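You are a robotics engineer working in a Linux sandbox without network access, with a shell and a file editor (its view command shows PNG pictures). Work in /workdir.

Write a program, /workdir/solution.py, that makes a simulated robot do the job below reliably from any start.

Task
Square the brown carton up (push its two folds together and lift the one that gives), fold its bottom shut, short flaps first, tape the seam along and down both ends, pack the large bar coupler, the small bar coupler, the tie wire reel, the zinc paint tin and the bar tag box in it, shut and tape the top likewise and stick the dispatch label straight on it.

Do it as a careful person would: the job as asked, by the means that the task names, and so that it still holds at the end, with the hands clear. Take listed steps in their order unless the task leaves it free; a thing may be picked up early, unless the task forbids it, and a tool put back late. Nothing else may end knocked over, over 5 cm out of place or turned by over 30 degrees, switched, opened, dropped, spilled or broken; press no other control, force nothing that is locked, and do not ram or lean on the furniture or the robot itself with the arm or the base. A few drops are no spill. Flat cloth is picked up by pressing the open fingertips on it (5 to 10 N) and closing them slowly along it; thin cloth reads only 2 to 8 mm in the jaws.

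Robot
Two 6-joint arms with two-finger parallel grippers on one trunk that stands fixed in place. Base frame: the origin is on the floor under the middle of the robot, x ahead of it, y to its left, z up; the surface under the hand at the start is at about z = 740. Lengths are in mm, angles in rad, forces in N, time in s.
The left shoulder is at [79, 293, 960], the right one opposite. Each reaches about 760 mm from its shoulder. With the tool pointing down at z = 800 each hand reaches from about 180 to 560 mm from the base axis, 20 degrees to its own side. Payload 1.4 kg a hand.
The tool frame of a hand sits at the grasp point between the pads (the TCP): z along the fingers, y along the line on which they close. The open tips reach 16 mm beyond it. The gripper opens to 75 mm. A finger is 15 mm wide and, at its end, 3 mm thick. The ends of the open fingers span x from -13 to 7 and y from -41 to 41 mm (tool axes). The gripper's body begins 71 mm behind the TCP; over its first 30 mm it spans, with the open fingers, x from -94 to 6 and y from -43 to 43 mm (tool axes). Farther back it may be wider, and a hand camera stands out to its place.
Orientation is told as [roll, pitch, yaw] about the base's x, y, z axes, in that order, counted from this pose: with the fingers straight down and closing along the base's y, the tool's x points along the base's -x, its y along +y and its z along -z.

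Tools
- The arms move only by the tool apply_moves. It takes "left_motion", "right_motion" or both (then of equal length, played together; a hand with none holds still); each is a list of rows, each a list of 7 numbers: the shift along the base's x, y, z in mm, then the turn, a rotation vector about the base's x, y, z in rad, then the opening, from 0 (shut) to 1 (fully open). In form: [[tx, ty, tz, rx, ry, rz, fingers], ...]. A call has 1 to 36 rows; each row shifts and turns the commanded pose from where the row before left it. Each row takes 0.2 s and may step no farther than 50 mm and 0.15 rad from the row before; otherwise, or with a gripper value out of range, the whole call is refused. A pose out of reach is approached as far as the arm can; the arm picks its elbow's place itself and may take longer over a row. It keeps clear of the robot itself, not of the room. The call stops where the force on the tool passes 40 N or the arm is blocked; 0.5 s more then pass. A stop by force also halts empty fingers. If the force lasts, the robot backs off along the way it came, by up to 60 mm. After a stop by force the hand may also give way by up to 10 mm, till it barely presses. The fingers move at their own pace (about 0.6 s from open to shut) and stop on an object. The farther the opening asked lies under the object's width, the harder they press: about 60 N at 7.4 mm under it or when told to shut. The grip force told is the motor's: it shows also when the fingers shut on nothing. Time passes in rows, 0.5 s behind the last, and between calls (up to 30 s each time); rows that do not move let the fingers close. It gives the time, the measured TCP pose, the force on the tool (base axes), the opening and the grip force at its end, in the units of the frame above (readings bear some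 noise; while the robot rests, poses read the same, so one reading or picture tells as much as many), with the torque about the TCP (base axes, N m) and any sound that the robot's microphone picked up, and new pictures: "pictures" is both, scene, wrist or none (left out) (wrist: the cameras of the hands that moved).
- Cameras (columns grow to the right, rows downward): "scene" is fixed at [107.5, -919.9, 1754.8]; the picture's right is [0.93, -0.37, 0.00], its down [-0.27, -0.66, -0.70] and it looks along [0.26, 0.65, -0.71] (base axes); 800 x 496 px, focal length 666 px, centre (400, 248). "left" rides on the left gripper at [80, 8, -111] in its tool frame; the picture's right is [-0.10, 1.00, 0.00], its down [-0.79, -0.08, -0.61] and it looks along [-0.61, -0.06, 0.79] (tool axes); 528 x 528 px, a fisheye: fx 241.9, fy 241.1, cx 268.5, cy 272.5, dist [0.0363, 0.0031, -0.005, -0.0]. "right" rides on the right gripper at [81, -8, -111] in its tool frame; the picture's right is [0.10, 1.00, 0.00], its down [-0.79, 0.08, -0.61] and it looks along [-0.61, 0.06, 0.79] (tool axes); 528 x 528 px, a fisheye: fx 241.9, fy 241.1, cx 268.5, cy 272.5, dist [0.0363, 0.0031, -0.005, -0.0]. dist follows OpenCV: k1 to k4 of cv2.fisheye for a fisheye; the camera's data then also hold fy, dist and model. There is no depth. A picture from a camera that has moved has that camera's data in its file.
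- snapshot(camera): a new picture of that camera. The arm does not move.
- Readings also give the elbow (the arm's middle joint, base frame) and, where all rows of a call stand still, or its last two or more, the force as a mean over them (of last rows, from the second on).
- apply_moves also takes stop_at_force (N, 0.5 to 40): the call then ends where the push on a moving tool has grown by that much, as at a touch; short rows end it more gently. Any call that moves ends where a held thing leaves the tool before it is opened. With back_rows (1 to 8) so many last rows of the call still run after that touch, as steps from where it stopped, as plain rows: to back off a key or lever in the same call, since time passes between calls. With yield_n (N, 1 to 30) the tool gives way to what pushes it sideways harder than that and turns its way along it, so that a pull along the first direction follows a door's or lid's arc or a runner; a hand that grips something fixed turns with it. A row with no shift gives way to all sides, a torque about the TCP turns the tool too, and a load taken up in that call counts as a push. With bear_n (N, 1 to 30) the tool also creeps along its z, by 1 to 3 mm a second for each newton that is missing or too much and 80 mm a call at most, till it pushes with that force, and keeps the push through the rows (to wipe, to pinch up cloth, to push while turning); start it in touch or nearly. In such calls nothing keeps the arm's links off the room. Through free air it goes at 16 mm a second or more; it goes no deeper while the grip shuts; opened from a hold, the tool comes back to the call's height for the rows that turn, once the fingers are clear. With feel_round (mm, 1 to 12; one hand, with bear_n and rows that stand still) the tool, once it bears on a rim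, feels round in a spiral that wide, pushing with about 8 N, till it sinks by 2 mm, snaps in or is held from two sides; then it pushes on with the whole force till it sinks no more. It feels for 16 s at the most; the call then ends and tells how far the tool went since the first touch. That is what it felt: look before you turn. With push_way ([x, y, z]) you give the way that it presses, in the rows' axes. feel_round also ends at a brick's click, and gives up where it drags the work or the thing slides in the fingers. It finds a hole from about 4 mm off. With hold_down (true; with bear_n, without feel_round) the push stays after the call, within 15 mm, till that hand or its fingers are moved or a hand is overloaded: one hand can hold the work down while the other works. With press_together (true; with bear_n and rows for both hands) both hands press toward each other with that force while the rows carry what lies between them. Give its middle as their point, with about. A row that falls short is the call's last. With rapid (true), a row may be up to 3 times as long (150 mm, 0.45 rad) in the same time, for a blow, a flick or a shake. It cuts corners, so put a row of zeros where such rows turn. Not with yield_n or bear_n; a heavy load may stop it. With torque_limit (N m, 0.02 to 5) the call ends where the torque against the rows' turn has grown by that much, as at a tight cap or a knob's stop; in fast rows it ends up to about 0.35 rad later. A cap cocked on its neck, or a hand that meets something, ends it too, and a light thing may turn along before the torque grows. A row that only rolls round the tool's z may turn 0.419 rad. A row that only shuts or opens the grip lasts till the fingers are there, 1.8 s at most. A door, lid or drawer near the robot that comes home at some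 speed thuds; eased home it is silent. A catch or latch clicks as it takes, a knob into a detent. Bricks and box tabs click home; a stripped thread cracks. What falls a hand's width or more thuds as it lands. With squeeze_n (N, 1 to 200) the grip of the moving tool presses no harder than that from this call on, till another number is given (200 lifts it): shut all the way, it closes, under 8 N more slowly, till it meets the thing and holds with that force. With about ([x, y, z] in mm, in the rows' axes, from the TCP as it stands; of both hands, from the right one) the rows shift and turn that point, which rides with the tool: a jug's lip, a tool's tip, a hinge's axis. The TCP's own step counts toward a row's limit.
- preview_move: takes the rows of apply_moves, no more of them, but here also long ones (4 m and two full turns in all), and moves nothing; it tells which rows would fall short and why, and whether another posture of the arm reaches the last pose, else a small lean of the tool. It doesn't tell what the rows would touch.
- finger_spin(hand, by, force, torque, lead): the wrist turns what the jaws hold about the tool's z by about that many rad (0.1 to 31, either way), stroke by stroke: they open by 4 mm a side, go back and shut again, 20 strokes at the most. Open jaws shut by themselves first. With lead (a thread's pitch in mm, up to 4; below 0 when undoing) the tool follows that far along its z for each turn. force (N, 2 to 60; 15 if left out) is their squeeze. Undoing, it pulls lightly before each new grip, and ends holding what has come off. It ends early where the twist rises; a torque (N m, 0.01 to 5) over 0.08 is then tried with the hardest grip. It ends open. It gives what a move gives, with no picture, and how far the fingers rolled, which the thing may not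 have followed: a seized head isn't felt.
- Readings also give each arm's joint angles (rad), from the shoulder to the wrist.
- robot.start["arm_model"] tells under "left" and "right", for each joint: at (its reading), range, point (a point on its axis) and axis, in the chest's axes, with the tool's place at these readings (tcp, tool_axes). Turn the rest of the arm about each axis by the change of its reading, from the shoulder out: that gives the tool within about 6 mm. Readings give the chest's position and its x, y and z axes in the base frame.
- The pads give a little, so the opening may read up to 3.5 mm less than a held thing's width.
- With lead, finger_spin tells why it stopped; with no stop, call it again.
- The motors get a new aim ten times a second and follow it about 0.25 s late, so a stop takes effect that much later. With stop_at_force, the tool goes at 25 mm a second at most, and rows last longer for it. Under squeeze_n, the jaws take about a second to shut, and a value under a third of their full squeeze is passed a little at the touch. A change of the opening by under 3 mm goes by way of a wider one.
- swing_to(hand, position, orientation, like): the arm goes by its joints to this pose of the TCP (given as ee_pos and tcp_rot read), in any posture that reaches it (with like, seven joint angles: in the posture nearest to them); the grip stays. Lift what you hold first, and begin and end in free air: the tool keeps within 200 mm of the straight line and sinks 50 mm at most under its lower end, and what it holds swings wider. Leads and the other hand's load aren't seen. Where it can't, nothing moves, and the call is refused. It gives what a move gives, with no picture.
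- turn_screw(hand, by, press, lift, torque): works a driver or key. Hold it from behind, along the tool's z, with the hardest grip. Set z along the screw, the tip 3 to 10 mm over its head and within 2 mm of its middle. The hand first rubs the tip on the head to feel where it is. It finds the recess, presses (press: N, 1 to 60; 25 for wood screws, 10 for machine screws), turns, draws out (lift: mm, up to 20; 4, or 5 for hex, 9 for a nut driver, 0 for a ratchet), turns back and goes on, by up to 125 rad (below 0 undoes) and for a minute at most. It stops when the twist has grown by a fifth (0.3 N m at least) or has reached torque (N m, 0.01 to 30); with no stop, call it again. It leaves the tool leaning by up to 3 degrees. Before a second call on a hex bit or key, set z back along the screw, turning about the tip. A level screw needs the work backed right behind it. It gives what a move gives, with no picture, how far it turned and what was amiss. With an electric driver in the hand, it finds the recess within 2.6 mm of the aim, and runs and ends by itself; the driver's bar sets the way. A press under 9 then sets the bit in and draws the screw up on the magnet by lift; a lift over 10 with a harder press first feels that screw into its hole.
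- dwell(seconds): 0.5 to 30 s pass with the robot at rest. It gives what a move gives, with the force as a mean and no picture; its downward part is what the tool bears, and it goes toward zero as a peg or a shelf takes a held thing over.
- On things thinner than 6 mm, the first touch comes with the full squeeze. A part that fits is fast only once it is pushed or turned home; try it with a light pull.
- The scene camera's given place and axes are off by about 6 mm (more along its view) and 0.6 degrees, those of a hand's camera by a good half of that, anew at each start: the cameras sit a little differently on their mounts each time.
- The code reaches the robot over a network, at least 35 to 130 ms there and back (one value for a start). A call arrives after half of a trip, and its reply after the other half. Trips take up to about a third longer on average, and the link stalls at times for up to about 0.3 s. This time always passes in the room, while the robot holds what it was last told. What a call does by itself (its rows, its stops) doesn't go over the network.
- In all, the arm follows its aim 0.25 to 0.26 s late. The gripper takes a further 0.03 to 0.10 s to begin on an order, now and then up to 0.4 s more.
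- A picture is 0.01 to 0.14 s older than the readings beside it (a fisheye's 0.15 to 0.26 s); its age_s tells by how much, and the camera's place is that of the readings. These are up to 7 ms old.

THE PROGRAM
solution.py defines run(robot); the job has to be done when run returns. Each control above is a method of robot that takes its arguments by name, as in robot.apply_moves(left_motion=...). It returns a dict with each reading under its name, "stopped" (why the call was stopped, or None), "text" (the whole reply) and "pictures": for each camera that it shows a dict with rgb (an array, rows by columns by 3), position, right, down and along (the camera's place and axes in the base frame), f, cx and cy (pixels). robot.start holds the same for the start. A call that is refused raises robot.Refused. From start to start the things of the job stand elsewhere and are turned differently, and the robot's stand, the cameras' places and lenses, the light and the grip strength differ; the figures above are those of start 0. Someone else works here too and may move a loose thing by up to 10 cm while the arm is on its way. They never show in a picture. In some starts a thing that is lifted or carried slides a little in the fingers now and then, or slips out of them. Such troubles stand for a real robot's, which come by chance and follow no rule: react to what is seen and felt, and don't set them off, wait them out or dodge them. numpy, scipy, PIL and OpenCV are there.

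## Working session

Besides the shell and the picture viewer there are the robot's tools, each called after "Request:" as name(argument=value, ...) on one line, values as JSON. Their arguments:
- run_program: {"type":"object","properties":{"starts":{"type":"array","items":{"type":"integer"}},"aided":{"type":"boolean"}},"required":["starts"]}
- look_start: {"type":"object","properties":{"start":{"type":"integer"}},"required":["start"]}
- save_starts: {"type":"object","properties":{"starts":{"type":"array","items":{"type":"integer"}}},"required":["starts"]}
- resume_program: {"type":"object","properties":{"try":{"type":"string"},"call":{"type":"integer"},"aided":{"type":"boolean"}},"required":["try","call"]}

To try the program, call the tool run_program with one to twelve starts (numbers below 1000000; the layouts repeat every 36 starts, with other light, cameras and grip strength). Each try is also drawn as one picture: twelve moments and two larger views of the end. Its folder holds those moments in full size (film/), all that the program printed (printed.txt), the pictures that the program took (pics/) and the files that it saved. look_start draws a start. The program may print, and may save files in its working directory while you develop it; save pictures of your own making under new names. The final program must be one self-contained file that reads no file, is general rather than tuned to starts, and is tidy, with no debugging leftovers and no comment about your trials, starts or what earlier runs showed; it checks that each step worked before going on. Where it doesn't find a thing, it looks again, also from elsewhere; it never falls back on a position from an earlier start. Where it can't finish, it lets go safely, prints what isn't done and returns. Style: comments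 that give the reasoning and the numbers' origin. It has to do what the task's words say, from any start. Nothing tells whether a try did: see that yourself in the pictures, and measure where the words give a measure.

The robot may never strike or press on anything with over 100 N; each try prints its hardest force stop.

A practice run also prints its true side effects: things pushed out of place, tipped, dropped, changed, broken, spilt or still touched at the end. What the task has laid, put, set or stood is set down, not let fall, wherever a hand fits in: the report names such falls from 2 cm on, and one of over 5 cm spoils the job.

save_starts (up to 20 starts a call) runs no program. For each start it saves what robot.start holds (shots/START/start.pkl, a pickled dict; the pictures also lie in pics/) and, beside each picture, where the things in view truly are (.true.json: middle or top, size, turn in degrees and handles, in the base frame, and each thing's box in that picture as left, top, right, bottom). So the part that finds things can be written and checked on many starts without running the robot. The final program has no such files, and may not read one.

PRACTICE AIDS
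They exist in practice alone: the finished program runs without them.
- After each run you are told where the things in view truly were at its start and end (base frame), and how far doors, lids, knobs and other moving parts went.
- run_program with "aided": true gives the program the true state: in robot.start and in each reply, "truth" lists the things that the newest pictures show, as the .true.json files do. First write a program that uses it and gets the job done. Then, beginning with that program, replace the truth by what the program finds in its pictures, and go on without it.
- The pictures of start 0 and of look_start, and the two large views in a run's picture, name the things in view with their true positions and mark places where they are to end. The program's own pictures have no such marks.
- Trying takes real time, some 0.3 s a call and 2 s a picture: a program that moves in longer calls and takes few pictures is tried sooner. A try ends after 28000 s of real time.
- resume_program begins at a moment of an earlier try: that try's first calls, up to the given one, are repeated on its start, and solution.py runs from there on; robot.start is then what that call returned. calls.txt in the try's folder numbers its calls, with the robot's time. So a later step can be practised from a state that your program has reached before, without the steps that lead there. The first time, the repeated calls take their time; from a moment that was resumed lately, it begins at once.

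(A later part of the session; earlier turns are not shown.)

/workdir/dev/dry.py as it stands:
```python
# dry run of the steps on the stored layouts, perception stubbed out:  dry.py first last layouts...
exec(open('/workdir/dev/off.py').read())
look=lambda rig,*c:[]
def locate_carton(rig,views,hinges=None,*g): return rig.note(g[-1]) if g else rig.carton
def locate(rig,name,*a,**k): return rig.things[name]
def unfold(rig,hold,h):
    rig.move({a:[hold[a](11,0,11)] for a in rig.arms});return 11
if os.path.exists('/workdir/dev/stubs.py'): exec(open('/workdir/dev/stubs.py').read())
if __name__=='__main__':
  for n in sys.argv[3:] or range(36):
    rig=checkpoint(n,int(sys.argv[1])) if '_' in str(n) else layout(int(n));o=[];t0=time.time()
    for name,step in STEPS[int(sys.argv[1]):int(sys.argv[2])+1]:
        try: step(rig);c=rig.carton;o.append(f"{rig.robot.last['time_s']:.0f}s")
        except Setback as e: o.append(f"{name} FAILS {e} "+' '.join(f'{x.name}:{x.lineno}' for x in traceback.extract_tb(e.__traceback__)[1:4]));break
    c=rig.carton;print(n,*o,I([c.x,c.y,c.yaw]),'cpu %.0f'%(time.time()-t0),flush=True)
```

```bash
cd /workdir; cat src/68_pack.py src/90_run.py dev/drypack.py dev/stubs.py
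```

```text
# ---------------------------------------------------------------------------------------------
# Packing
# ---------------------------------------------------------------------------------------------

# Where the goods go, from the carton's middle, with the grip for each (see at_good). The two rows
# leave the left end free, where the short flap has to be bent down almost to the floor.
SLOTS = {LARGE: (48, -79, 0), SMALL: (-22, -81, 90), REEL: (-15, -37, 0), TIN: (-30, 15, 0),
         TAGS: (38, 3, 0)}
WEIGHTS = {LARGE: 2.5, SMALL: 1.5, REEL: 1.5, TIN: 1.2, TAGS: 0.6}


def grip_width(name, turn):
    return SIZES[name][0 if turn > 45 else 1]


def at_good(good, turn, pitch, lean=0.0, play=20.0):
    """The open fingers around a good, their tips 5 mm above its foot. At a `turn` of 0 they close
    across it, at 90 on its ends. `pitch` tilts the hand alone, `lean` the good with it."""
    width, height = grip_width(good.name, turn), SIZES[good.name][2]
    return Aim(vec(good.x, good.y, good.foot + (height * cos(lean) + width * abs(sin(lean))) / 2),
               rz(good.yaw + turn) @ rx(lean) @ ry(pitch) @ DOWNWARD, min(width + play, FULL_GAP),
               at=vec(-2.5, 0, TIP[2] - (height / 2 - 5) / cos(pitch)))


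def fetching_way(good, turn, pitch, spin=0.0):
    aim = at_good(replace(good, yaw=good.yaw + spin), turn, pitch)
    return [aim.shifted(80 * UP), aim.shifted((SIZES[good.name][2] + 3) * UP), aim]


def spins(name):
    """The turns about the upright after which a good looks the same."""
    return range(0, 360, 15 if name in ROUND else 180)


def fetching_room(rig, arm, goods, grip):
    """For each of these places of a good, the room that the hand has to take or leave it there."""
    name = goods[0].name
    ways = [fetching_way(good, *grip, spin)[::2] for good in goods for spin in spins(name)]
    return rig.rate(arm, ways, ignore=(name, "carton lower"), touch=("bench",),
                    beside=False).reshape(len(goods), -1).max(1)


def fetch(rig, arm, name, grip):
    def way(_, spin):
        return fetching_way(rig.things[name], *grip, spin)

    park(rig, rig.other(arm))
    spin, = line_up(rig, partial(locate, rig, name), way, [(spin,) for spin in spins(name)], [arm],
                    ignore=(name, "carton lower"), touch=("bench",))[arm]
    above, over, around = way(arm, spin)
    rig.move({arm: [over]})
    rig.settle(arm, within=2)
    rig.move({arm: [around]}, 45)
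    if norm(arm.lag) > 9:
        raise Setback(f"a finger has come down on the {name}")
    held = Frame(around.at, around.axes.T @ rz(rig.things[name].yaw + spin))
    rig.grasp(arm, name, grip_width(name, grip[0]), held, WEIGHTS[name])
    rig.move({arm: [above.but(gap=0)]})


def put(rig, arm, good, down, up):
    """Set the held good down by the way `down`, and leave it by the way `up`."""
    shut = [aim.but(gap=0) for aim in down]
    rig.move({arm: shut[:2]})
    rig.settle(arm, within=2)
    rig.move({arm: [*shut[2:], shut[-1].but(force=-2 * UP)]}, 45)
    if norm(arm.lag) > 12:
        raise Setback(f"the {good.name} has come down on something")
    rig.release(arm, good, down[-1].gap)
    rig.move({arm: up})


def free_places(rig, name):
    """Places on the bench for a good, with room for the fingers around it."""
    points = np.array(list(itertools.product(range(180, 600, 20), range(-160, 500, 20), [BENCH + 15])))
    room = np.min([shape.distance(points) for shape in rig.obstacles((name,))], 0)
    return [Thing(name, x, y, 0) for x, y, _ in points[(room > 58) & (rig.bench.distance(points) < -50)]]


def shift(rig, name, places, merits):
    """The left hand moves a good to the best of the places that it can. It returns if it could."""
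    left, options = rig.left, []
    for grip in itertools.product((0, 90) if name in (LARGE, SMALL) else (0,), range(-48, 25, 12)):
        here = fetching_room(rig, left, [rig.things[name]], grip)[0]
        if here > 2 and places:
            room = np.minimum(here, fetching_room(rig, left, places, grip))
            scores = np.where(room > 2, room + merits - abs(grip[1]) / 12 - grip[0] / 45, -np.inf)
            options.append((scores.max(), scores.argmax(), grip))
    score, index, grip = max(options, default=(-np.inf, 0, 0))
    if score == -np.inf:
        return False
    print("  shift", name, grip, I([places[index].x, places[index].y, places[index].yaw, score]))  # DEV
    fetch(rig, left, name, grip)
    way = partial(fetching_way, places[index], *grip)
    aims = way(*rig.best(left, way, [(spin,) for spin in spins(name)], least=-5, touch=("bench",)))
    rig.travel({left: aims[0].but(gap=0)}, pace=0.7)
    put(rig, left, places[index], aims, aims[:1])
    return True


def stowing(carton, name, choice):
    """The good in its place, and the ways down and up again. It comes down a little beside its
    place, where there is more room, and goes the rest just above the floor."""
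    x, y, heading, pitch, lean, *beside = choice
    turn = SLOTS[name][2]
    good = Thing(name, *carton.ground(x, y, 0)[:2], carton.yaw + heading - turn, FLOOR)
    aim, step = at_good(good, turn, pitch, lean, play=8), carton.ground.axes @ vec(*beside, 0)
    return (good, [aim.shifted(step + z * UP) for z in (215, 125, 45, 6)] + [aim.shifted(4 * UP), aim],
            [aim.shifted(35 * UP), aim.shifted(step + 60 * UP), aim.shifted(step + 215 * UP)])


def plan_stowing(rig, name, side):
    """The best choice for `stowing` with the hand's camera to this side, and its room: the best
    of many random ones are kept, and new ones drawn around them."""
    carton, right, slot = rig.carton, rig.right, vec(*SLOTS[name][:2])
    others = [shape for shape in rig.obstacles((name, "carton lower", "carton upper"))
              if shape.distance(carton.frame.origin) < 150]
    rules = {"touch": ("bench",), "beside": False}

    def rooms(choices):
        goods, downs, ups = zip(*[stowing(carton, name, choice) for choice in choices])
        hulls = np.array([good.prisms()[0].hull() for good in goods])
        steps = np.array([down[-3].point - down[-1].point for down in downs])
        # Brushing something sideways does no harm, coming down on it does.
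        return np.min([
            rig.rate(right, [down[1:4] for down in downs], ignore=("carton lower", *GOODS), **rules),
            rig.rate(right, [[down[-3], down[-1], up[0]] for down, up in zip(downs, ups)],
                     ignore=("carton lower", name), **rules) + 5,
            flap_room(carton, hulls) - 2,
            *[shape.distance(hulls).min(1) + 6 for shape in others],
            *[shape.distance(hulls + steps[:, None]).min(1) for shape in others]], 0)

    best = [(-np.inf, 0, np.r_[slot, -90 * side, side * slot[1] * 0.4, 0, 0, 12])]
    for width in np.geomspace(1, 0.15, 9):
        choices = np.array([best[i % len(best)][2] for i in range(60)])
        choices += rig.random.normal(0, width * vec(5, 5, 16, 7, 7, 7, 8), choices.shape)
        choices[:, 3:5] = np.clip(choices[:, 3:5], (-46, -12), (34, 12))
        room = rooms(choices)
        merits = room - 0.35 * norm(choices[:, :2] - slot) - 0.1 * np.abs(choices[:, 4])
        best = sorted(best + list(zip(merits, room, choices)), key=lambda each: -each[0])[:5]
    print("  stow", name, I(best[0][:2]), I(best[0][2]))  # DEV
    return best[0][1:]


def flap_room(carton, hulls):
    """How far goods keep from where the left flap swings."""
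    return norm(carton.flap("left", 0).local(hulls)[..., ::2]).min(-1) - FLAP


def pass_on(rig, name, grips):
    """The left hand lays a good where the right one can take it with one of the grips."""
    places = sorted(free_places(rig, name), key=lambda place: math.hypot(place.x - 340, place.y))
    places = [replace(place, yaw=yaw) for place in places[:40]
              for yaw in range(0, 180, 180 if name in ROUND else 15)]
    for grip in grips:
        room = fetching_room(rig, rig.right, places, grip)
        good = np.argsort(-room.round(), kind="stable")[:min((room > 9).sum(), 20 if name in ROUND else 120)]
        if shift(rig, name, [places[i] for i in good], room[good]):
            return
    raise Setback(f"the {name} cannot be passed to the right hand")


def pack_one(rig, name):
    right = rig.right
    plans = sorted((plan_stowing(rig, name, side) for side in (1, -1)), key=lambda plan: -plan[0])
    choices = [choice for room, choice in plans if room > max(plans[0][0] - 4, -2)]
    if not choices:
        raise Setback(f"there is no room for the {name} in the carton")
    grips = [(SLOTS[name][2], choice[3]) for choice in choices]
    for _ in range(3):
        room = [fetching_room(rig, right, [rig.things[name]], grip)[0] for grip in grips]
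        if max(room) > 4:
            break
        pass_on(rig, name, grips)
    choice = choices[np.argmax(np.minimum(room, 10))]
    fetch(rig, right, name, (SLOTS[name][2], choice[3]))
    line_up(rig, lambda views: locate_carton(rig, views + look(rig, "scene")),
            lambda _: [stowing(rig.carton, name, choice)[1][0].but(gap=0)], [()], [right])
    put(rig, right, *stowing(rig.carton, name, choice))
    print("  want", rig.things[name].frame.origin)  # DEV
    locate(rig, name, look(rig, "right", "scene"), reach=40)
    print("  got ", rig.things[name].frame.origin, TRUTH.get(name, {}).get("centre"))  # DEV


def pack(rig):
    for name in SLOTS:
        if rig.things[name].foot < FLOOR:
            pack_one(rig, name)
# ---------------------------------------------------------------------------------------------
# The job
# ---------------------------------------------------------------------------------------------

STEPS = (("survey", survey), ("square", square_up), ("stand", stand_up), ("fold", fold_in), ("tape", tape),
         ("turn", turn_over), ("pack", pack),)


def run(robot):
    rig = Rig(robot)
    for _, step in STEPS:
        step(rig)
__name__='x';exec(open('/workdir/dev/dry.py').read())
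for n in sys.argv[1:]:
    rig=layout(int(n));rig.note(Carton(465,-150,5,False,90,OPEN,SHUT));t0=time.time()
    try: park(rig,*rig.arms);pack(rig);print(n,'OK',rig.robot.last['time_s'],'cpu %.0f'%(time.time()-t0))
    except Setback as e: print(n,'FAILS',e,[f'{x.name}:{x.lineno}' for x in traceback.extract_tb(e.__traceback__)[1:5]],{k[:5]:I([t.x,t.y,t.yaw]) for k,t in rig.things.items() if k in GOODS+(FEEDER,) and t.foot<FLOOR})
peek=lambda *a:None
_g=Rig.grasp
def _g2(s,arm,name,width,*a,**k):
    s.grip=lambda arm,gap,**o:(setattr(arm,'gap',width),setattr(arm,'aim',arm.aim.but(gap=0)));_g(s,arm,name,width,*a,**k);del s.grip
Rig.grasp=_g2
check_gun=check_tape=lambda rig:None
Arm.lag=property(lambda s:ZERO)
```

```bash
cd /workdir; cat src/50_vision.py src/57_survey.py
```

```text
# ---------------------------------------------------------------------------------------------
# Seeing
# ---------------------------------------------------------------------------------------------

# Warmth and greenness (see tint) of each material, and how far they stray. A camera's colour
# cast shifts all tints alike; it is measured on the card and taken off.
TINTS = {"card": ((0.48, 0.06), (0.2, 0.1)), "bench": ((-0.085, 0.03), (0.075, 0.06)),
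         "yellow": ((1.35, 0.52), (0.6, 0.3)), "brass": ((0.72, 0.25), (0.38, 0.15)),
         "blue": ((-0.7, -0.02), (0.5, 0.15)), "green": ((-0.25, 0.45), (0.3, 0.36)),
         "steel": ((0.06, 0.005), (0.135, 0.09)), "red": ((0.95, -0.38), (0.6, 0.28)),
         "tape": ((1.0, 0.13), (0.45, 0.15)), "grey": ((-0.07, 0.01), (0.24, 0.1)),
         "brown": ((0.68, 0.07), (0.48, 0.14))}  # card in any shade, bare or taped


def tint(rgb):
    """Warmth (red over blue), greenness and brightness as logarithms, so that exposure and
    shading change the last alone."""
    red, green, blue = np.moveaxis(np.log(rgb + 8.0), -1, 0)
    return np.stack([red - blue, green - (red + blue) / 2, (red + green + blue) / 3], -1)


def likeness(colours, material):
    """From 0 to 1, how much the colours look like the material. Brightness is counted from the
    bench's, and matters for black and white alone."""
    if material == "black":
        return likeness(colours, "grey") * np.clip(-4 * colours[..., 2] - 1.6, 0, 1)
    if material == "white":
        return likeness(colours, "steel") * np.clip(5 * colours[..., 2], 0, 1)
    centre, spread = TINTS[material]
    return np.clip(2 - 2 * norm((colours[..., :2] - centre) / spread), 0, 1)


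def ray_hits(prism, origin, directions):
    """How far along each ray the prism begins; infinite for those that miss it."""
    sides = unit(np.roll(prism.outline, -1, 0) - prism.outline)[:, ::-1] * vec(1, -1)
    normals = np.vstack([np.c_[sides, np.zeros(len(sides))], UP, -UP])
    reach = np.r_[(sides * prism.outline).sum(1), prism.half, prism.half]
    slope = directions @ prism.frame.axes @ normals.T + 1e-12
    crossing = (reach - normals @ prism.frame.local(origin)) / slope
    enter = np.where(slope < 0, crossing, 0).max(-1)
    return np.where(enter < np.where(slope > 0, crossing, np.inf).min(-1), enter, np.inf)


class View:
    """A picture, and how the arms stood when it was taken."""

    def __init__(self, rig, camera, picture):
        self.camera, self.lens = camera, picture
        self.rgb = np.ascontiguousarray(picture["rgb"])
        self.given = Frame(vec(*picture["position"]), Rotation.from_matrix(
            np.column_stack([picture[axis] for axis in ("right", "down", "along")])).as_matrix())
        self.stance = {arm.name: (arm.read[None], arm.effort[None], arm.gap) for arm in rig.arms}
        colours = tint(cv2.resize(self.rgb, None, fx=0.25, fy=0.25, interpolation=cv2.INTER_AREA))
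        card = colours[(likeness(colours, "card") > 0.2) & (colours[..., 2] > 4.3)]
        if len(card) > rig.casts.get(camera, (200,))[0]:  # the more card in view, the surer
            rig.casts[camera] = len(card), np.median(card[:, :2], 0) - TINTS["card"][0]
        self.cast = vec(*rig.casts.get(camera, (0, (0, 0)))[1], 0)
        bench = colours[(likeness(colours - self.cast, "bench") > 0.9) & (colours[..., 2] > 4.3)]
        self.cast[2] = np.median(bench[:, 2]) if len(bench) > 200 else 4.9
        self.frame = self.robot_balls = None
        self.place(rig)

    def place(self, rig):
        """Work out where the camera and the arms truly were, by the present calibration."""
        self.frame = self.given.child(rig.scene_faults[:3], rotation(rig.scene_faults[3:]))
        balls = []
        for arm in rig.arms:
            read, effort, gap = self.stance[arm.name]
            balls += [group[0] for group in arm.balls(arm.true_joints(read, effort), gap)]
            if arm.name == self.camera:
                self.frame = hand_cameras(arm, [self], arm.faults)[0]
        balls = np.vstack(balls)
        self.robot_balls = balls[norm(balls[:, :3] - self.frame.origin) > 60]

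    def project(self, points):
        local, lens = self.frame.local(points), self.lens
        if lens.get("model") == "fisheye":
            off = norm(local[..., :2]) + 1e-9
            angle = np.minimum(np.arctan2(off, local[..., 2]), 1.6)
            scale = angle * np.polyval([*lens["dist"][::-1], 1], angle ** 2) / off
        else:
            scale = 1 / np.maximum(local[..., 2], 1)
        return (local[..., :2] * scale[..., None] * vec(lens["f"], lens.get("fy", lens["f"]))
                + vec(lens["cx"], lens["cy"]))

    def colours(self, pixels):
        pixels = pixels.astype(np.float32)
        rgb = cv2.remap(self.rgb, pixels[..., 0], pixels[..., 1], cv2.INTER_LINEAR,
                        borderMode=cv2.BORDER_REPLICATE)
        return tint(rgb.astype(np.float32)) - self.cast.astype(np.float32)

    def covers(self, pixels):
        inside = ((pixels > 3) & (pixels < np.array(self.rgb.shape[1::-1]) - 4)).all(-1)
        if self.lens.get("model") == "fisheye":  # it is black outside a circle
            inside &= norm(pixels - vec(self.lens["cx"], self.lens["cy"])) < 262
        return inside

    def sees(self, points, others=()):
        """Which points lie in the picture and behind neither the robot nor the `others`."""
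        rays = points - self.frame.origin
        depth, rays = norm(rays), unit(rays)
        seen = self.covers(self.project(points))
        centres = self.robot_balls[:, :3] - self.frame.origin
        along = rays @ centres.T
        seen &= ~((norm(centres) ** 2 - along ** 2 < (1.1 * self.robot_balls[:, 3] + 3) ** 2)
                  & (along > 0) & (along < depth[..., None])).any(-1)
        for prism in (*others, *TRUNK):
            seen &= ray_hits(prism, self.frame.origin, rays) > depth
        return seen

    def outline(self, prisms, others, spacing):
        """Points on the outline that the prisms together show: the prism of each, its place on
        that prism, its pixel and the outward direction in the picture."""
        owners, spots, points, outward = [], [], [], []
        for index, prism in enumerate(prisms):
            eye, ring = prism.frame.local(self.frame.origin), prism.outline
            step, to_eye = np.roll(ring, -1, 0) - ring, eye[:2] - ring
            facing = step[:, 1] * to_eye[:, 0] > step[:, 0] * to_eye[:, 1]
            top, foot = (np.c_[ring, np.full(len(ring), z)] for z in (prism.half, -prism.half))
            rim = np.r_[facing != np.roll(facing, 1), facing != (eye[2] > prism.half),
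                        facing != (eye[2] < -prism.half)]
            starts = np.vstack([foot, top, foot])[rim]
            edges = np.vstack([top, np.roll(top, -1, 0), np.roll(foot, -1, 0)])[rim] - starts
            counts = np.round(norm(edges) / spacing).astype(int)
            shares = np.concatenate([(np.arange(n) + 0.5) / max(n, 1) for n in [0, *counts]])
            edges = np.repeat(edges, counts, 0)
            local = np.repeat(starts, counts, 0) + shares[:, None] * edges
            normal = unit(np.cross(edges, local - eye))
            normal *= np.sign((normal * local).sum(1))[:, None]
            owners.append(np.full(len(local), index))
            spots.append(local)
            points.append(prism.frame.world(local))
            outward.append(normal @ prism.frame.axes.T)
        owners, spots, points, outward = map(np.concatenate, (owners, spots, points, outward))
        keep = self.sees(points, others)
        pixel_size = norm(points - self.frame.origin)[:, None] / self.lens["f"]
        for prism, pixels in itertools.product(prisms, (0.7, 3.0)):
            keep[keep] = np.isinf(ray_hits(
                prism, self.frame.origin,
                (points + pixels * pixel_size * outward - self.frame.origin)[keep]))
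        pixels = self.project(points[keep])
        return (owners[keep], spots[keep], pixels,
                unit(self.project((points + outward)[keep]) - pixels))


def card_edges(colours):
    """How much each profile (a row of colours, half a pixel apart) steps from card to other."""
    warmth = np.clip(colours[..., 0], -0.15, 0.6)
    inside = np.roll(gaussian_filter1d(warmth, 2, axis=1), 5, 1) > 0.28
    return -gaussian_filter1d(warmth, 2, axis=1, order=1) * inside / 0.018


def any_edges(colours):
    """The same for a step of any kind. Steps of tint count more, as shadows make none."""
    return norm(gaussian_filter1d(colours, 1.6, axis=1, order=1) * vec(2, 3, 1)) / 0.025


def robust_step(residuals, x, spread, scale):
    """One Gauss-Newton step with Cauchy weights and a prior of `spread` around zero.
    It returns the new x and the information that the residuals alone hold."""
    base = residuals(x)
    slopes = np.stack([(residuals(x + d) - base) / d.sum() for d in np.diag(spread * 1e-3)], -1)
    step, information = np.zeros(len(x)), np.zeros((len(x), len(x)))
    for _ in range(4):
        weights = 1 / (1 + ((base + slopes @ step) / scale) ** 2)
        information = slopes.T @ (weights[:, None] * slopes)
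        step = -np.linalg.solve(information + np.diag(spread ** -2.0),
                                slopes.T @ (weights * base) + x / spread ** 2)
    return x + step, information


@dataclass(frozen=True)
class Fit:
    x: np.ndarray
    information: np.ndarray
    support: float  # the share of the outline that lies on an edge in the pictures
    count: int  # of so many points in all


def fit(views, model, spread, reach, edges=card_edges, others=(), spacing=9.0):
    """Vary x so that the outline of the prisms model(x) lies on edges in the views. The edges are
    looked for within `reach` mm at first, then ever more narrowly."""
    spread = np.array(spread, float)
    x, information, hits = np.zeros(len(spread)), np.zeros((len(spread),) * 2), np.zeros(0)
    for width in np.geomspace(reach, 2.5, 3 + int(2 * math.log2(reach / 2.5))):
        prisms, matches, hits = model(x), [], []
        for view in views:
            owners, spots, pixels, normals = view.outline(prisms, others, spacing)
            if not len(owners):
                continue
            span = max(2.0, width * view.lens["f"] / norm(prisms[0].frame.local(view.frame.origin)))
            offsets = np.arange(-math.ceil(span) - 4, math.ceil(span) + 4.1, 0.5)
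            strength = edges(view.colours(pixels[:, None] + offsets[:, None] * normals[:, None]))
            peak = (strength > np.roll(strength, 1, 1)) & (strength >= np.roll(strength, -1, 1))
            merit = np.minimum(strength, 3) * peak * (1 - 0.5 * (offsets / span) ** 2)
            pick = (merit * (np.abs(offsets) <= span)).argmax(1)
            before, at, after = (strength[np.arange(len(pick)), pick + i] for i in (-1, 0, 1))
            found = (at > 1) & (pick > 0)
            offset = offsets[pick] + 0.25 * (after - before) / (2 * at - before - after + 1e-6)
            matches.append((view, owners[found], spots[found], normals[found] * 2 / span,
                            (pixels + offset[:, None] * normals)[found]))
            hits.append(found & (np.abs(offset) < span))
        hits = np.concatenate(hits + [[]])
        if hits.sum() < 6:
            break

        def residuals(trial):
            frames = [prism.frame for prism in model(trial)]
            origins, axes = np.array([f.origin for f in frames]), np.array([f.axes for f in frames])
            return np.concatenate([
                ((v.project(origins[own] + (axes[own] @ on[..., None])[..., 0]) - edge) * n).sum(1)
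                for v, own, on, n, edge in matches])
        x, information = robust_step(residuals, x, spread, 0.6)
    return Fit(x, information, hits.sum() / max(len(hits), 20), len(hits))


def hand_cameras(arm, views, faults):
    """Where a hand's camera truly was for these views, if the arm has these faults."""
    read, effort = (np.vstack([view.stance[arm.name][i] for view in views]) for i in (0, 1))
    told, skew = Posture(arm.side, read), rotation(faults[15:18])
    return [tool.child((view.given.origin - tcp) @ axes + faults[12:15],
                       skew @ axes.T @ view.given.axes)
            for view, tcp, axes, tool in zip(views, told.tcp, told.axes,
                                             arm.tools(arm.true_joints(read, effort, faults), faults))]


def look(rig, *cameras):
    return [View(rig, camera, rig.robot.snapshot(camera=camera)["pictures"][camera])
            for camera in cameras]


def nearest(views, point, count):
    """The views that show the place best."""
    return sorted(views, key=lambda view: (not view.sees(point[None])[0],
                                           norm(view.frame.origin - point) / view.lens["f"]))[:count]


class Plan:
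    """A grid over the bench, onto which views are laid as if seen from above."""

    def __init__(self, views, low, high, cell, others=()):
        self.views, self.cell, self.others = views, cell, others
        self.xy = np.stack(np.meshgrid(*(np.arange(a, b, cell) for a, b in zip(low, high)),
                                       indexing="ij"), -1)

    def evidence(self, height, *materials):
        """For each cell, the share of the views that show one of the materials at this height.
        Near and steep views count most."""
        points = np.dstack([self.xy, np.full(self.xy.shape[:2], height)])
        coarse, total, weights = points[1::3, 1::3], 0, 1e-6
        for view in nearest(self.views, coarse.mean((0, 1)), 12):
            rays = view.frame.origin - coarse
            weight = view.sees(coarse, self.others) * np.clip(
                view.lens["f"] * rays[..., 2] / norm(rays) ** 2, 0, 0.6) ** 2
            weight = cv2.resize(weight, self.xy.shape[1::-1], interpolation=cv2.INTER_NEAREST)
            colours = cv2.blur(view.colours(view.project(points)), (2, 2), anchor=(0, 0))
            colours = cv2.blur(colours, (2, 2), anchor=(1, 1))
            total = total + weight * np.max([likeness(colours, m) for m in materials], 0)
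            weights = weights + weight
        return total / weights

    def match(self, patches, yaws, allowed=True, foot=BENCH):
        """Where a pattern fits best. Each patch is a prism, placed about the origin, and the
        materials that are to show within it but not on a rim around it.
        It returns the score (1 at best), x, y and yaw."""
        layers = []
        for prism, *materials in patches:
            rim = min(30, 0.5 * prism.extent[:2].min())
            reach = (norm(prism.frame.origin[:2]) + norm(prism.extent[:2]) + rim) // self.cell + 1
            offsets = np.stack(np.mgrid[-reach:reach + 1, -reach:reach + 1], -1) * self.cell
            height = prism.frame.origin[2]
            layers.append((prism, rim, np.dstack([offsets, np.full(offsets.shape[:2], height)]),
                           self.evidence(foot + height, *materials).astype(np.float32)))
        best = (-np.inf, 0, 0, 0)
        for yaw in yaws:
            scores = 0
            for prism, rim, offsets, evidence in layers:
                beyond = prism.distance(offsets @ rz(yaw))
                within = np.clip(0.5 - beyond / self.cell, 0, 1)
                around = (1 - within) * (beyond < rim)
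                scores = scores + allowed / len(layers) * cv2.filter2D(
                    evidence, -1, within / within.sum() - around / around.sum(),
                    borderType=cv2.BORDER_CONSTANT)
            cell = np.unravel_index(scores.argmax(), scores.shape)
            best = max(best, (float(scores[cell]), *self.xy[cell], yaw))
        return best


def patch(height, length, width=None, at=(0, 0)):
    """A level rectangle, or without a width a disc, at this height above a thing's foot."""
    frame = Frame(vec(*at[:2], height), np.eye(3))
    return block("", frame, (length, width, 99)) if width else rod("", frame, length, 99)
# ---------------------------------------------------------------------------------------------
# Finding the things
# ---------------------------------------------------------------------------------------------

# What each thing looks like from above. A cut at half height lies within the thing's outline
# from wherever it is seen.
PATTERNS = {
    TAGS: [(patch(15, 75, 45), "yellow")],
    SMALL: [(patch(13, 50, 30), "brass")],
    LARGE: [(patch(16, 60, 37), "steel")],
    TIN: [(patch(40, 52), "steel"), (patch(20, 52), "steel", "green"), (patch(5, 52), "green")],
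    REEL: [(patch(30, 56), "blue"), (patch(30, 56), "blue", "white")],
    FEEDER: [(patch(37, 118, 120), "black", "white"), (patch(10, 118, 120), "black"),
             (patch(75, 114, 76, (LABEL_LEAD, 0)), "white")],
    GUN: [(patch(29, 128, 24), "red"), (patch(29, 108, at=TAPE_ROLL), "tape", "red")],
}


def find_bench(rig, views):
    """The bench top is the rectangle around the bench-coloured patch that holds the carton."""
    plan = Plan(views, (0, -1100), (1200, 800), 8)
    bare = (plan.evidence(BENCH, "bench") - plan.evidence(BENCH, "black") > 0.4).astype(np.uint8)
    _, labels = cv2.connectedComponents(cv2.morphologyEx(bare, cv2.MORPH_OPEN, np.ones((3, 3))))
    around = labels[norm(plan.xy - rig.carton.frame.origin[:2]) < 350]
    counts = np.bincount(around[around > 0], minlength=labels.max() + 1)
    if counts.max() < 300:
        raise Setback("the bench is not to be seen")
    cells = plan.xy[counts[labels] > 0.2 * counts.max()]
    (x, y), size, yaw = cv2.minAreaRect(cells.astype(np.float32))
    if size[0] > size[1]:
        size, yaw = size[::-1], yaw + 90
    return block("bench", Frame(vec(x, y, BENCH), rz(wrap(yaw, 180))), (*size, 999))


def find_board(rig, views):
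    """The instruction board, 420 by 300 mm, stands behind the carton and leans back."""
    carton = rig.carton
    middle = carton.frame(0, 60, -300)[:2]
    plan = Plan(views, middle - 450, middle + 450, 6, carton.prisms())
    score, x, y, yaw = plan.match([(patch(3, 60, 420), "steel")],
                                  carton.yaw + np.arange(-45, 46, 3), norm(plan.xy - middle) < 200)
    foot = Frame(vec(x, y, BENCH), rz(yaw)).child((-30, 0, 0), ry(20))
    return [block("board", foot.child((30, 0, 150)), (60, 440, 320))] if score > 0.15 else []


def search(rig, views, name, middle, reach, foot=BENCH):
    """The thing, if the views show it at the height `foot` within `reach` of `middle`."""
    others = [prism for thing in rig.things.values() if thing.name != name
              for prism in thing.prisms()]
    corners, middle = rig.bench.frame.world(BOX_CORNERS * rig.bench.extent)[:, :2], middle[:2]
    span = reach + max(norm(p.frame.origin[:2]) + norm(p.extent[:2]) for p, *_ in PATTERNS[name])
    plan = Plan(views, np.maximum(corners.min(0), middle - span) - 30,
                np.minimum(corners.max(0), middle + span) + 30, 3 if name in GOODS else 5,
                [prism for prism in others if prism.distance(vec(*middle, BENCH)) < span + 150])
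    points = np.dstack([plan.xy, np.full(plan.xy.shape[:2], BENCH + 10)])
    allowed = (rig.bench.distance(points) < 20) & (norm(plan.xy - middle) < reach)
    for board in rig.fixtures:  # its pictures are not the things
        allowed &= (np.abs(board.frame.local(points)[..., :2] - (200, 0)) > (240, 230)).any(-1)
    yaws = {REEL: [0], TIN: [0], GUN: range(0, 360, 4), FEEDER: range(0, 360, 5)}
    score, x, y, yaw = plan.match(PATTERNS[name], yaws.get(name, range(0, 180, 6)), allowed, foot)
    if name in GOODS and name in rig.things:  # of the yaws that look alike, keep to the known one
        known = rig.things[name].yaw
        yaw = known + (name not in ROUND) * wrap(yaw - known, 180)

    def placed(change):
        return Thing(name, x + change[0], y + change[1], wrap(yaw + (name not in ROUND) * change[2]), foot)
    result = fit(nearest(views, vec(x, y, BENCH), 5), lambda change: placed(change).prisms(),
                 (5, 5, 6), *((10, card_edges) if name == GUN else (6, any_edges)), others, 6.0)
    print(f"  search {name} {score:.2f} {result.support:.2f} {result.count}", result.x)  # DEV
    return placed(result.x) if score > 0.25 and result.support > 0.55 else None


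def look_afresh(rig, target, facing=UP):
    """Views of a place from somewhere else, by the hand on whose side of the carton it lies."""
    arm = rig.left if target[1] > rig.carton.y - 50 else rig.right
    aims, _ = vantages(rig, arm, target, 60)  # things may not be where they should: keep well off
    rays = unit(np.array([aim.tool(*HAND_BODY[-1, :3]) for aim in aims]) - target)
    hidden = np.any([ray_hits(prism, target + 30 * facing, rays) < 300
                     for prism in rig.carton.prisms()], 0)
    merits = rays @ facing - hidden + 0.3 * rig.random.random(len(aims))
    rig.travel({arm: aims[merits.argmax()]}, 55)
    return look(rig, arm.name, "scene")


def locate(rig, name, views, middle=None, reach=140):
    """Find a thing where it was last seen or, as someone may move it by 100 mm, around there."""
    middle = rig.things[name].frame.origin if middle is None else middle
    for more in (0, 0, 100, 300, 600):
        thing = search(rig, views, name, middle, reach + more,
                       rig.things[name].foot if name in rig.things else BENCH)
        if thing:
            return rig.note(thing)
        views = look_afresh(rig, middle)
    raise Setback(f"the {name} is not to be seen")


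class Shadowgraph:
    """Where a view shows card, on a screen that stands in the carton and faces the camera."""
    CELL, HALF = 7, 50

    def __init__(self, view, middle, others):
        ray = middle - view.frame.origin
        right = unit(np.cross(ray, UP))
        self.frame = Frame(view.frame.origin, np.c_[right, np.cross(unit(ray), right), unit(ray)])
        self.depth = norm(ray)
        rows, columns = np.mgrid[-self.HALF:self.HALF + 1, -self.HALF:self.HALF + 1] * self.CELL
        points = self.frame.world(np.dstack([columns, rows, np.full(rows.shape, self.depth)]))
        colours = view.colours(view.project(points))
        self.seen = view.sees(points, others)
        self.card = self.seen & (likeness(colours, "brown") > 0.3)

    def shadow(self, plates):
        local = self.frame.local(plates)
        cells = local[..., :2] / np.maximum(local[..., 2:], 20) * self.depth / self.CELL + self.HALF
        canvas = np.zeros(self.seen.shape, np.uint8)
        for outline in np.round(cells * 8).astype(np.int32):
            cv2.fillConvexPoly(canvas, outline, 1, shift=3)
        return self.seen & (canvas > 0)


def match_carton(rig, views, guess, hinges=(0,) * 5):
    """The carton like `guess` that the views show, and how well they show it (1 at best).
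    `hinges` says by how much its corner and its upper flaps may differ from the guess."""
    others = [prism for name, thing in rig.things.items() if name in (GUN, FEEDER)
              for prism in thing.prisms()]
    screens = [Shadowgraph(view, guess.frame.origin, others) for view in views]
    plate = np.array([(0, 1, 1), (0, -1, 1), (0, -1, -1), (0, 1, -1)])

    def shadows(carton):
        plates = np.array([prism.frame.world(plate * prism.extent) for prism in carton.prisms()])
        return [(screen.shadow(plates), screen.card) for screen in screens]

    def merit(change):
        return sum(2 * (shadow & card).sum() - shadow.sum()
                   for shadow, card in shadows(guess.changed(change))) - 8 * norm(change / spread) ** 2

    # Keep the best of many random changes and draw new ones around them, ever nearer.
    spread = vec(45, 45, 15, *hinges) + 1e-3
    best = [(merit(0 * spread), 0 * spread)]
    for width in np.geomspace(1, 0.08, 10):
        tries = [best[i % len(best)][1] + rig.random.normal(0, width * spread) for i in range(32)]
        best = sorted(best + [(merit(x), x) for x in tries], key=lambda pair: -pair[0])[:4]
    rough = guess.changed(best[0][1])
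    result = fit(views, lambda x: rough.changed(x).prisms(), spread / 5, 10, others=others)
    carton = rough.changed(result.x)
    both = either = 0
    for shadow, card in shadows(carton):
        near = cv2.dilate(shadow.astype(np.uint8), np.ones((13, 13))) > 0
        both, either = both + (shadow & card).sum(), either + (shadow | card & near).sum()
    print(f"  match {both / max(either, 200):.2f} {result.support:.2f} {result.count}", vec(carton.x, carton.y, carton.yaw, carton.corner, *carton.upper), result.x[:4])  # DEV
    return carton, min(both / max(either, 200), result.support)


def locate_carton(rig, views, hinges=(0,) * 5, *guesses):
    """Fit the carton to the views: as it is known, or as the best of the guesses."""
    for _ in range(4):
        carton, quality = max((match_carton(rig, views, guess, hinges)
                               for guess in guesses or [rig.carton]), key=lambda pair: pair[1])
        if quality > 0.7:
            return rig.note(carton)
        if quality > 0.45:
            rig.note(carton)
        views = look_afresh(rig, rig.carton.frame.origin)
    raise Setback("the carton does not look as it should")


def survey(rig):
    """Calibrate, then find the bench and all that is on it."""
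    views = look(rig, "scene", "left", "right")
    calibrate(rig, views)
    rig.bench, rig.fixtures = find_bench(rig, views), find_board(rig, views)
    # The plainest things come first, so that their places are ruled out for the others.
    for name in (GUN, FEEDER, TAGS, REEL, TIN, SMALL, LARGE):
        side = vec(0, -380 if name == GUN else 420, 0)
        locate(rig, name, views, rig.carton.ground.origin + side, 300)
```

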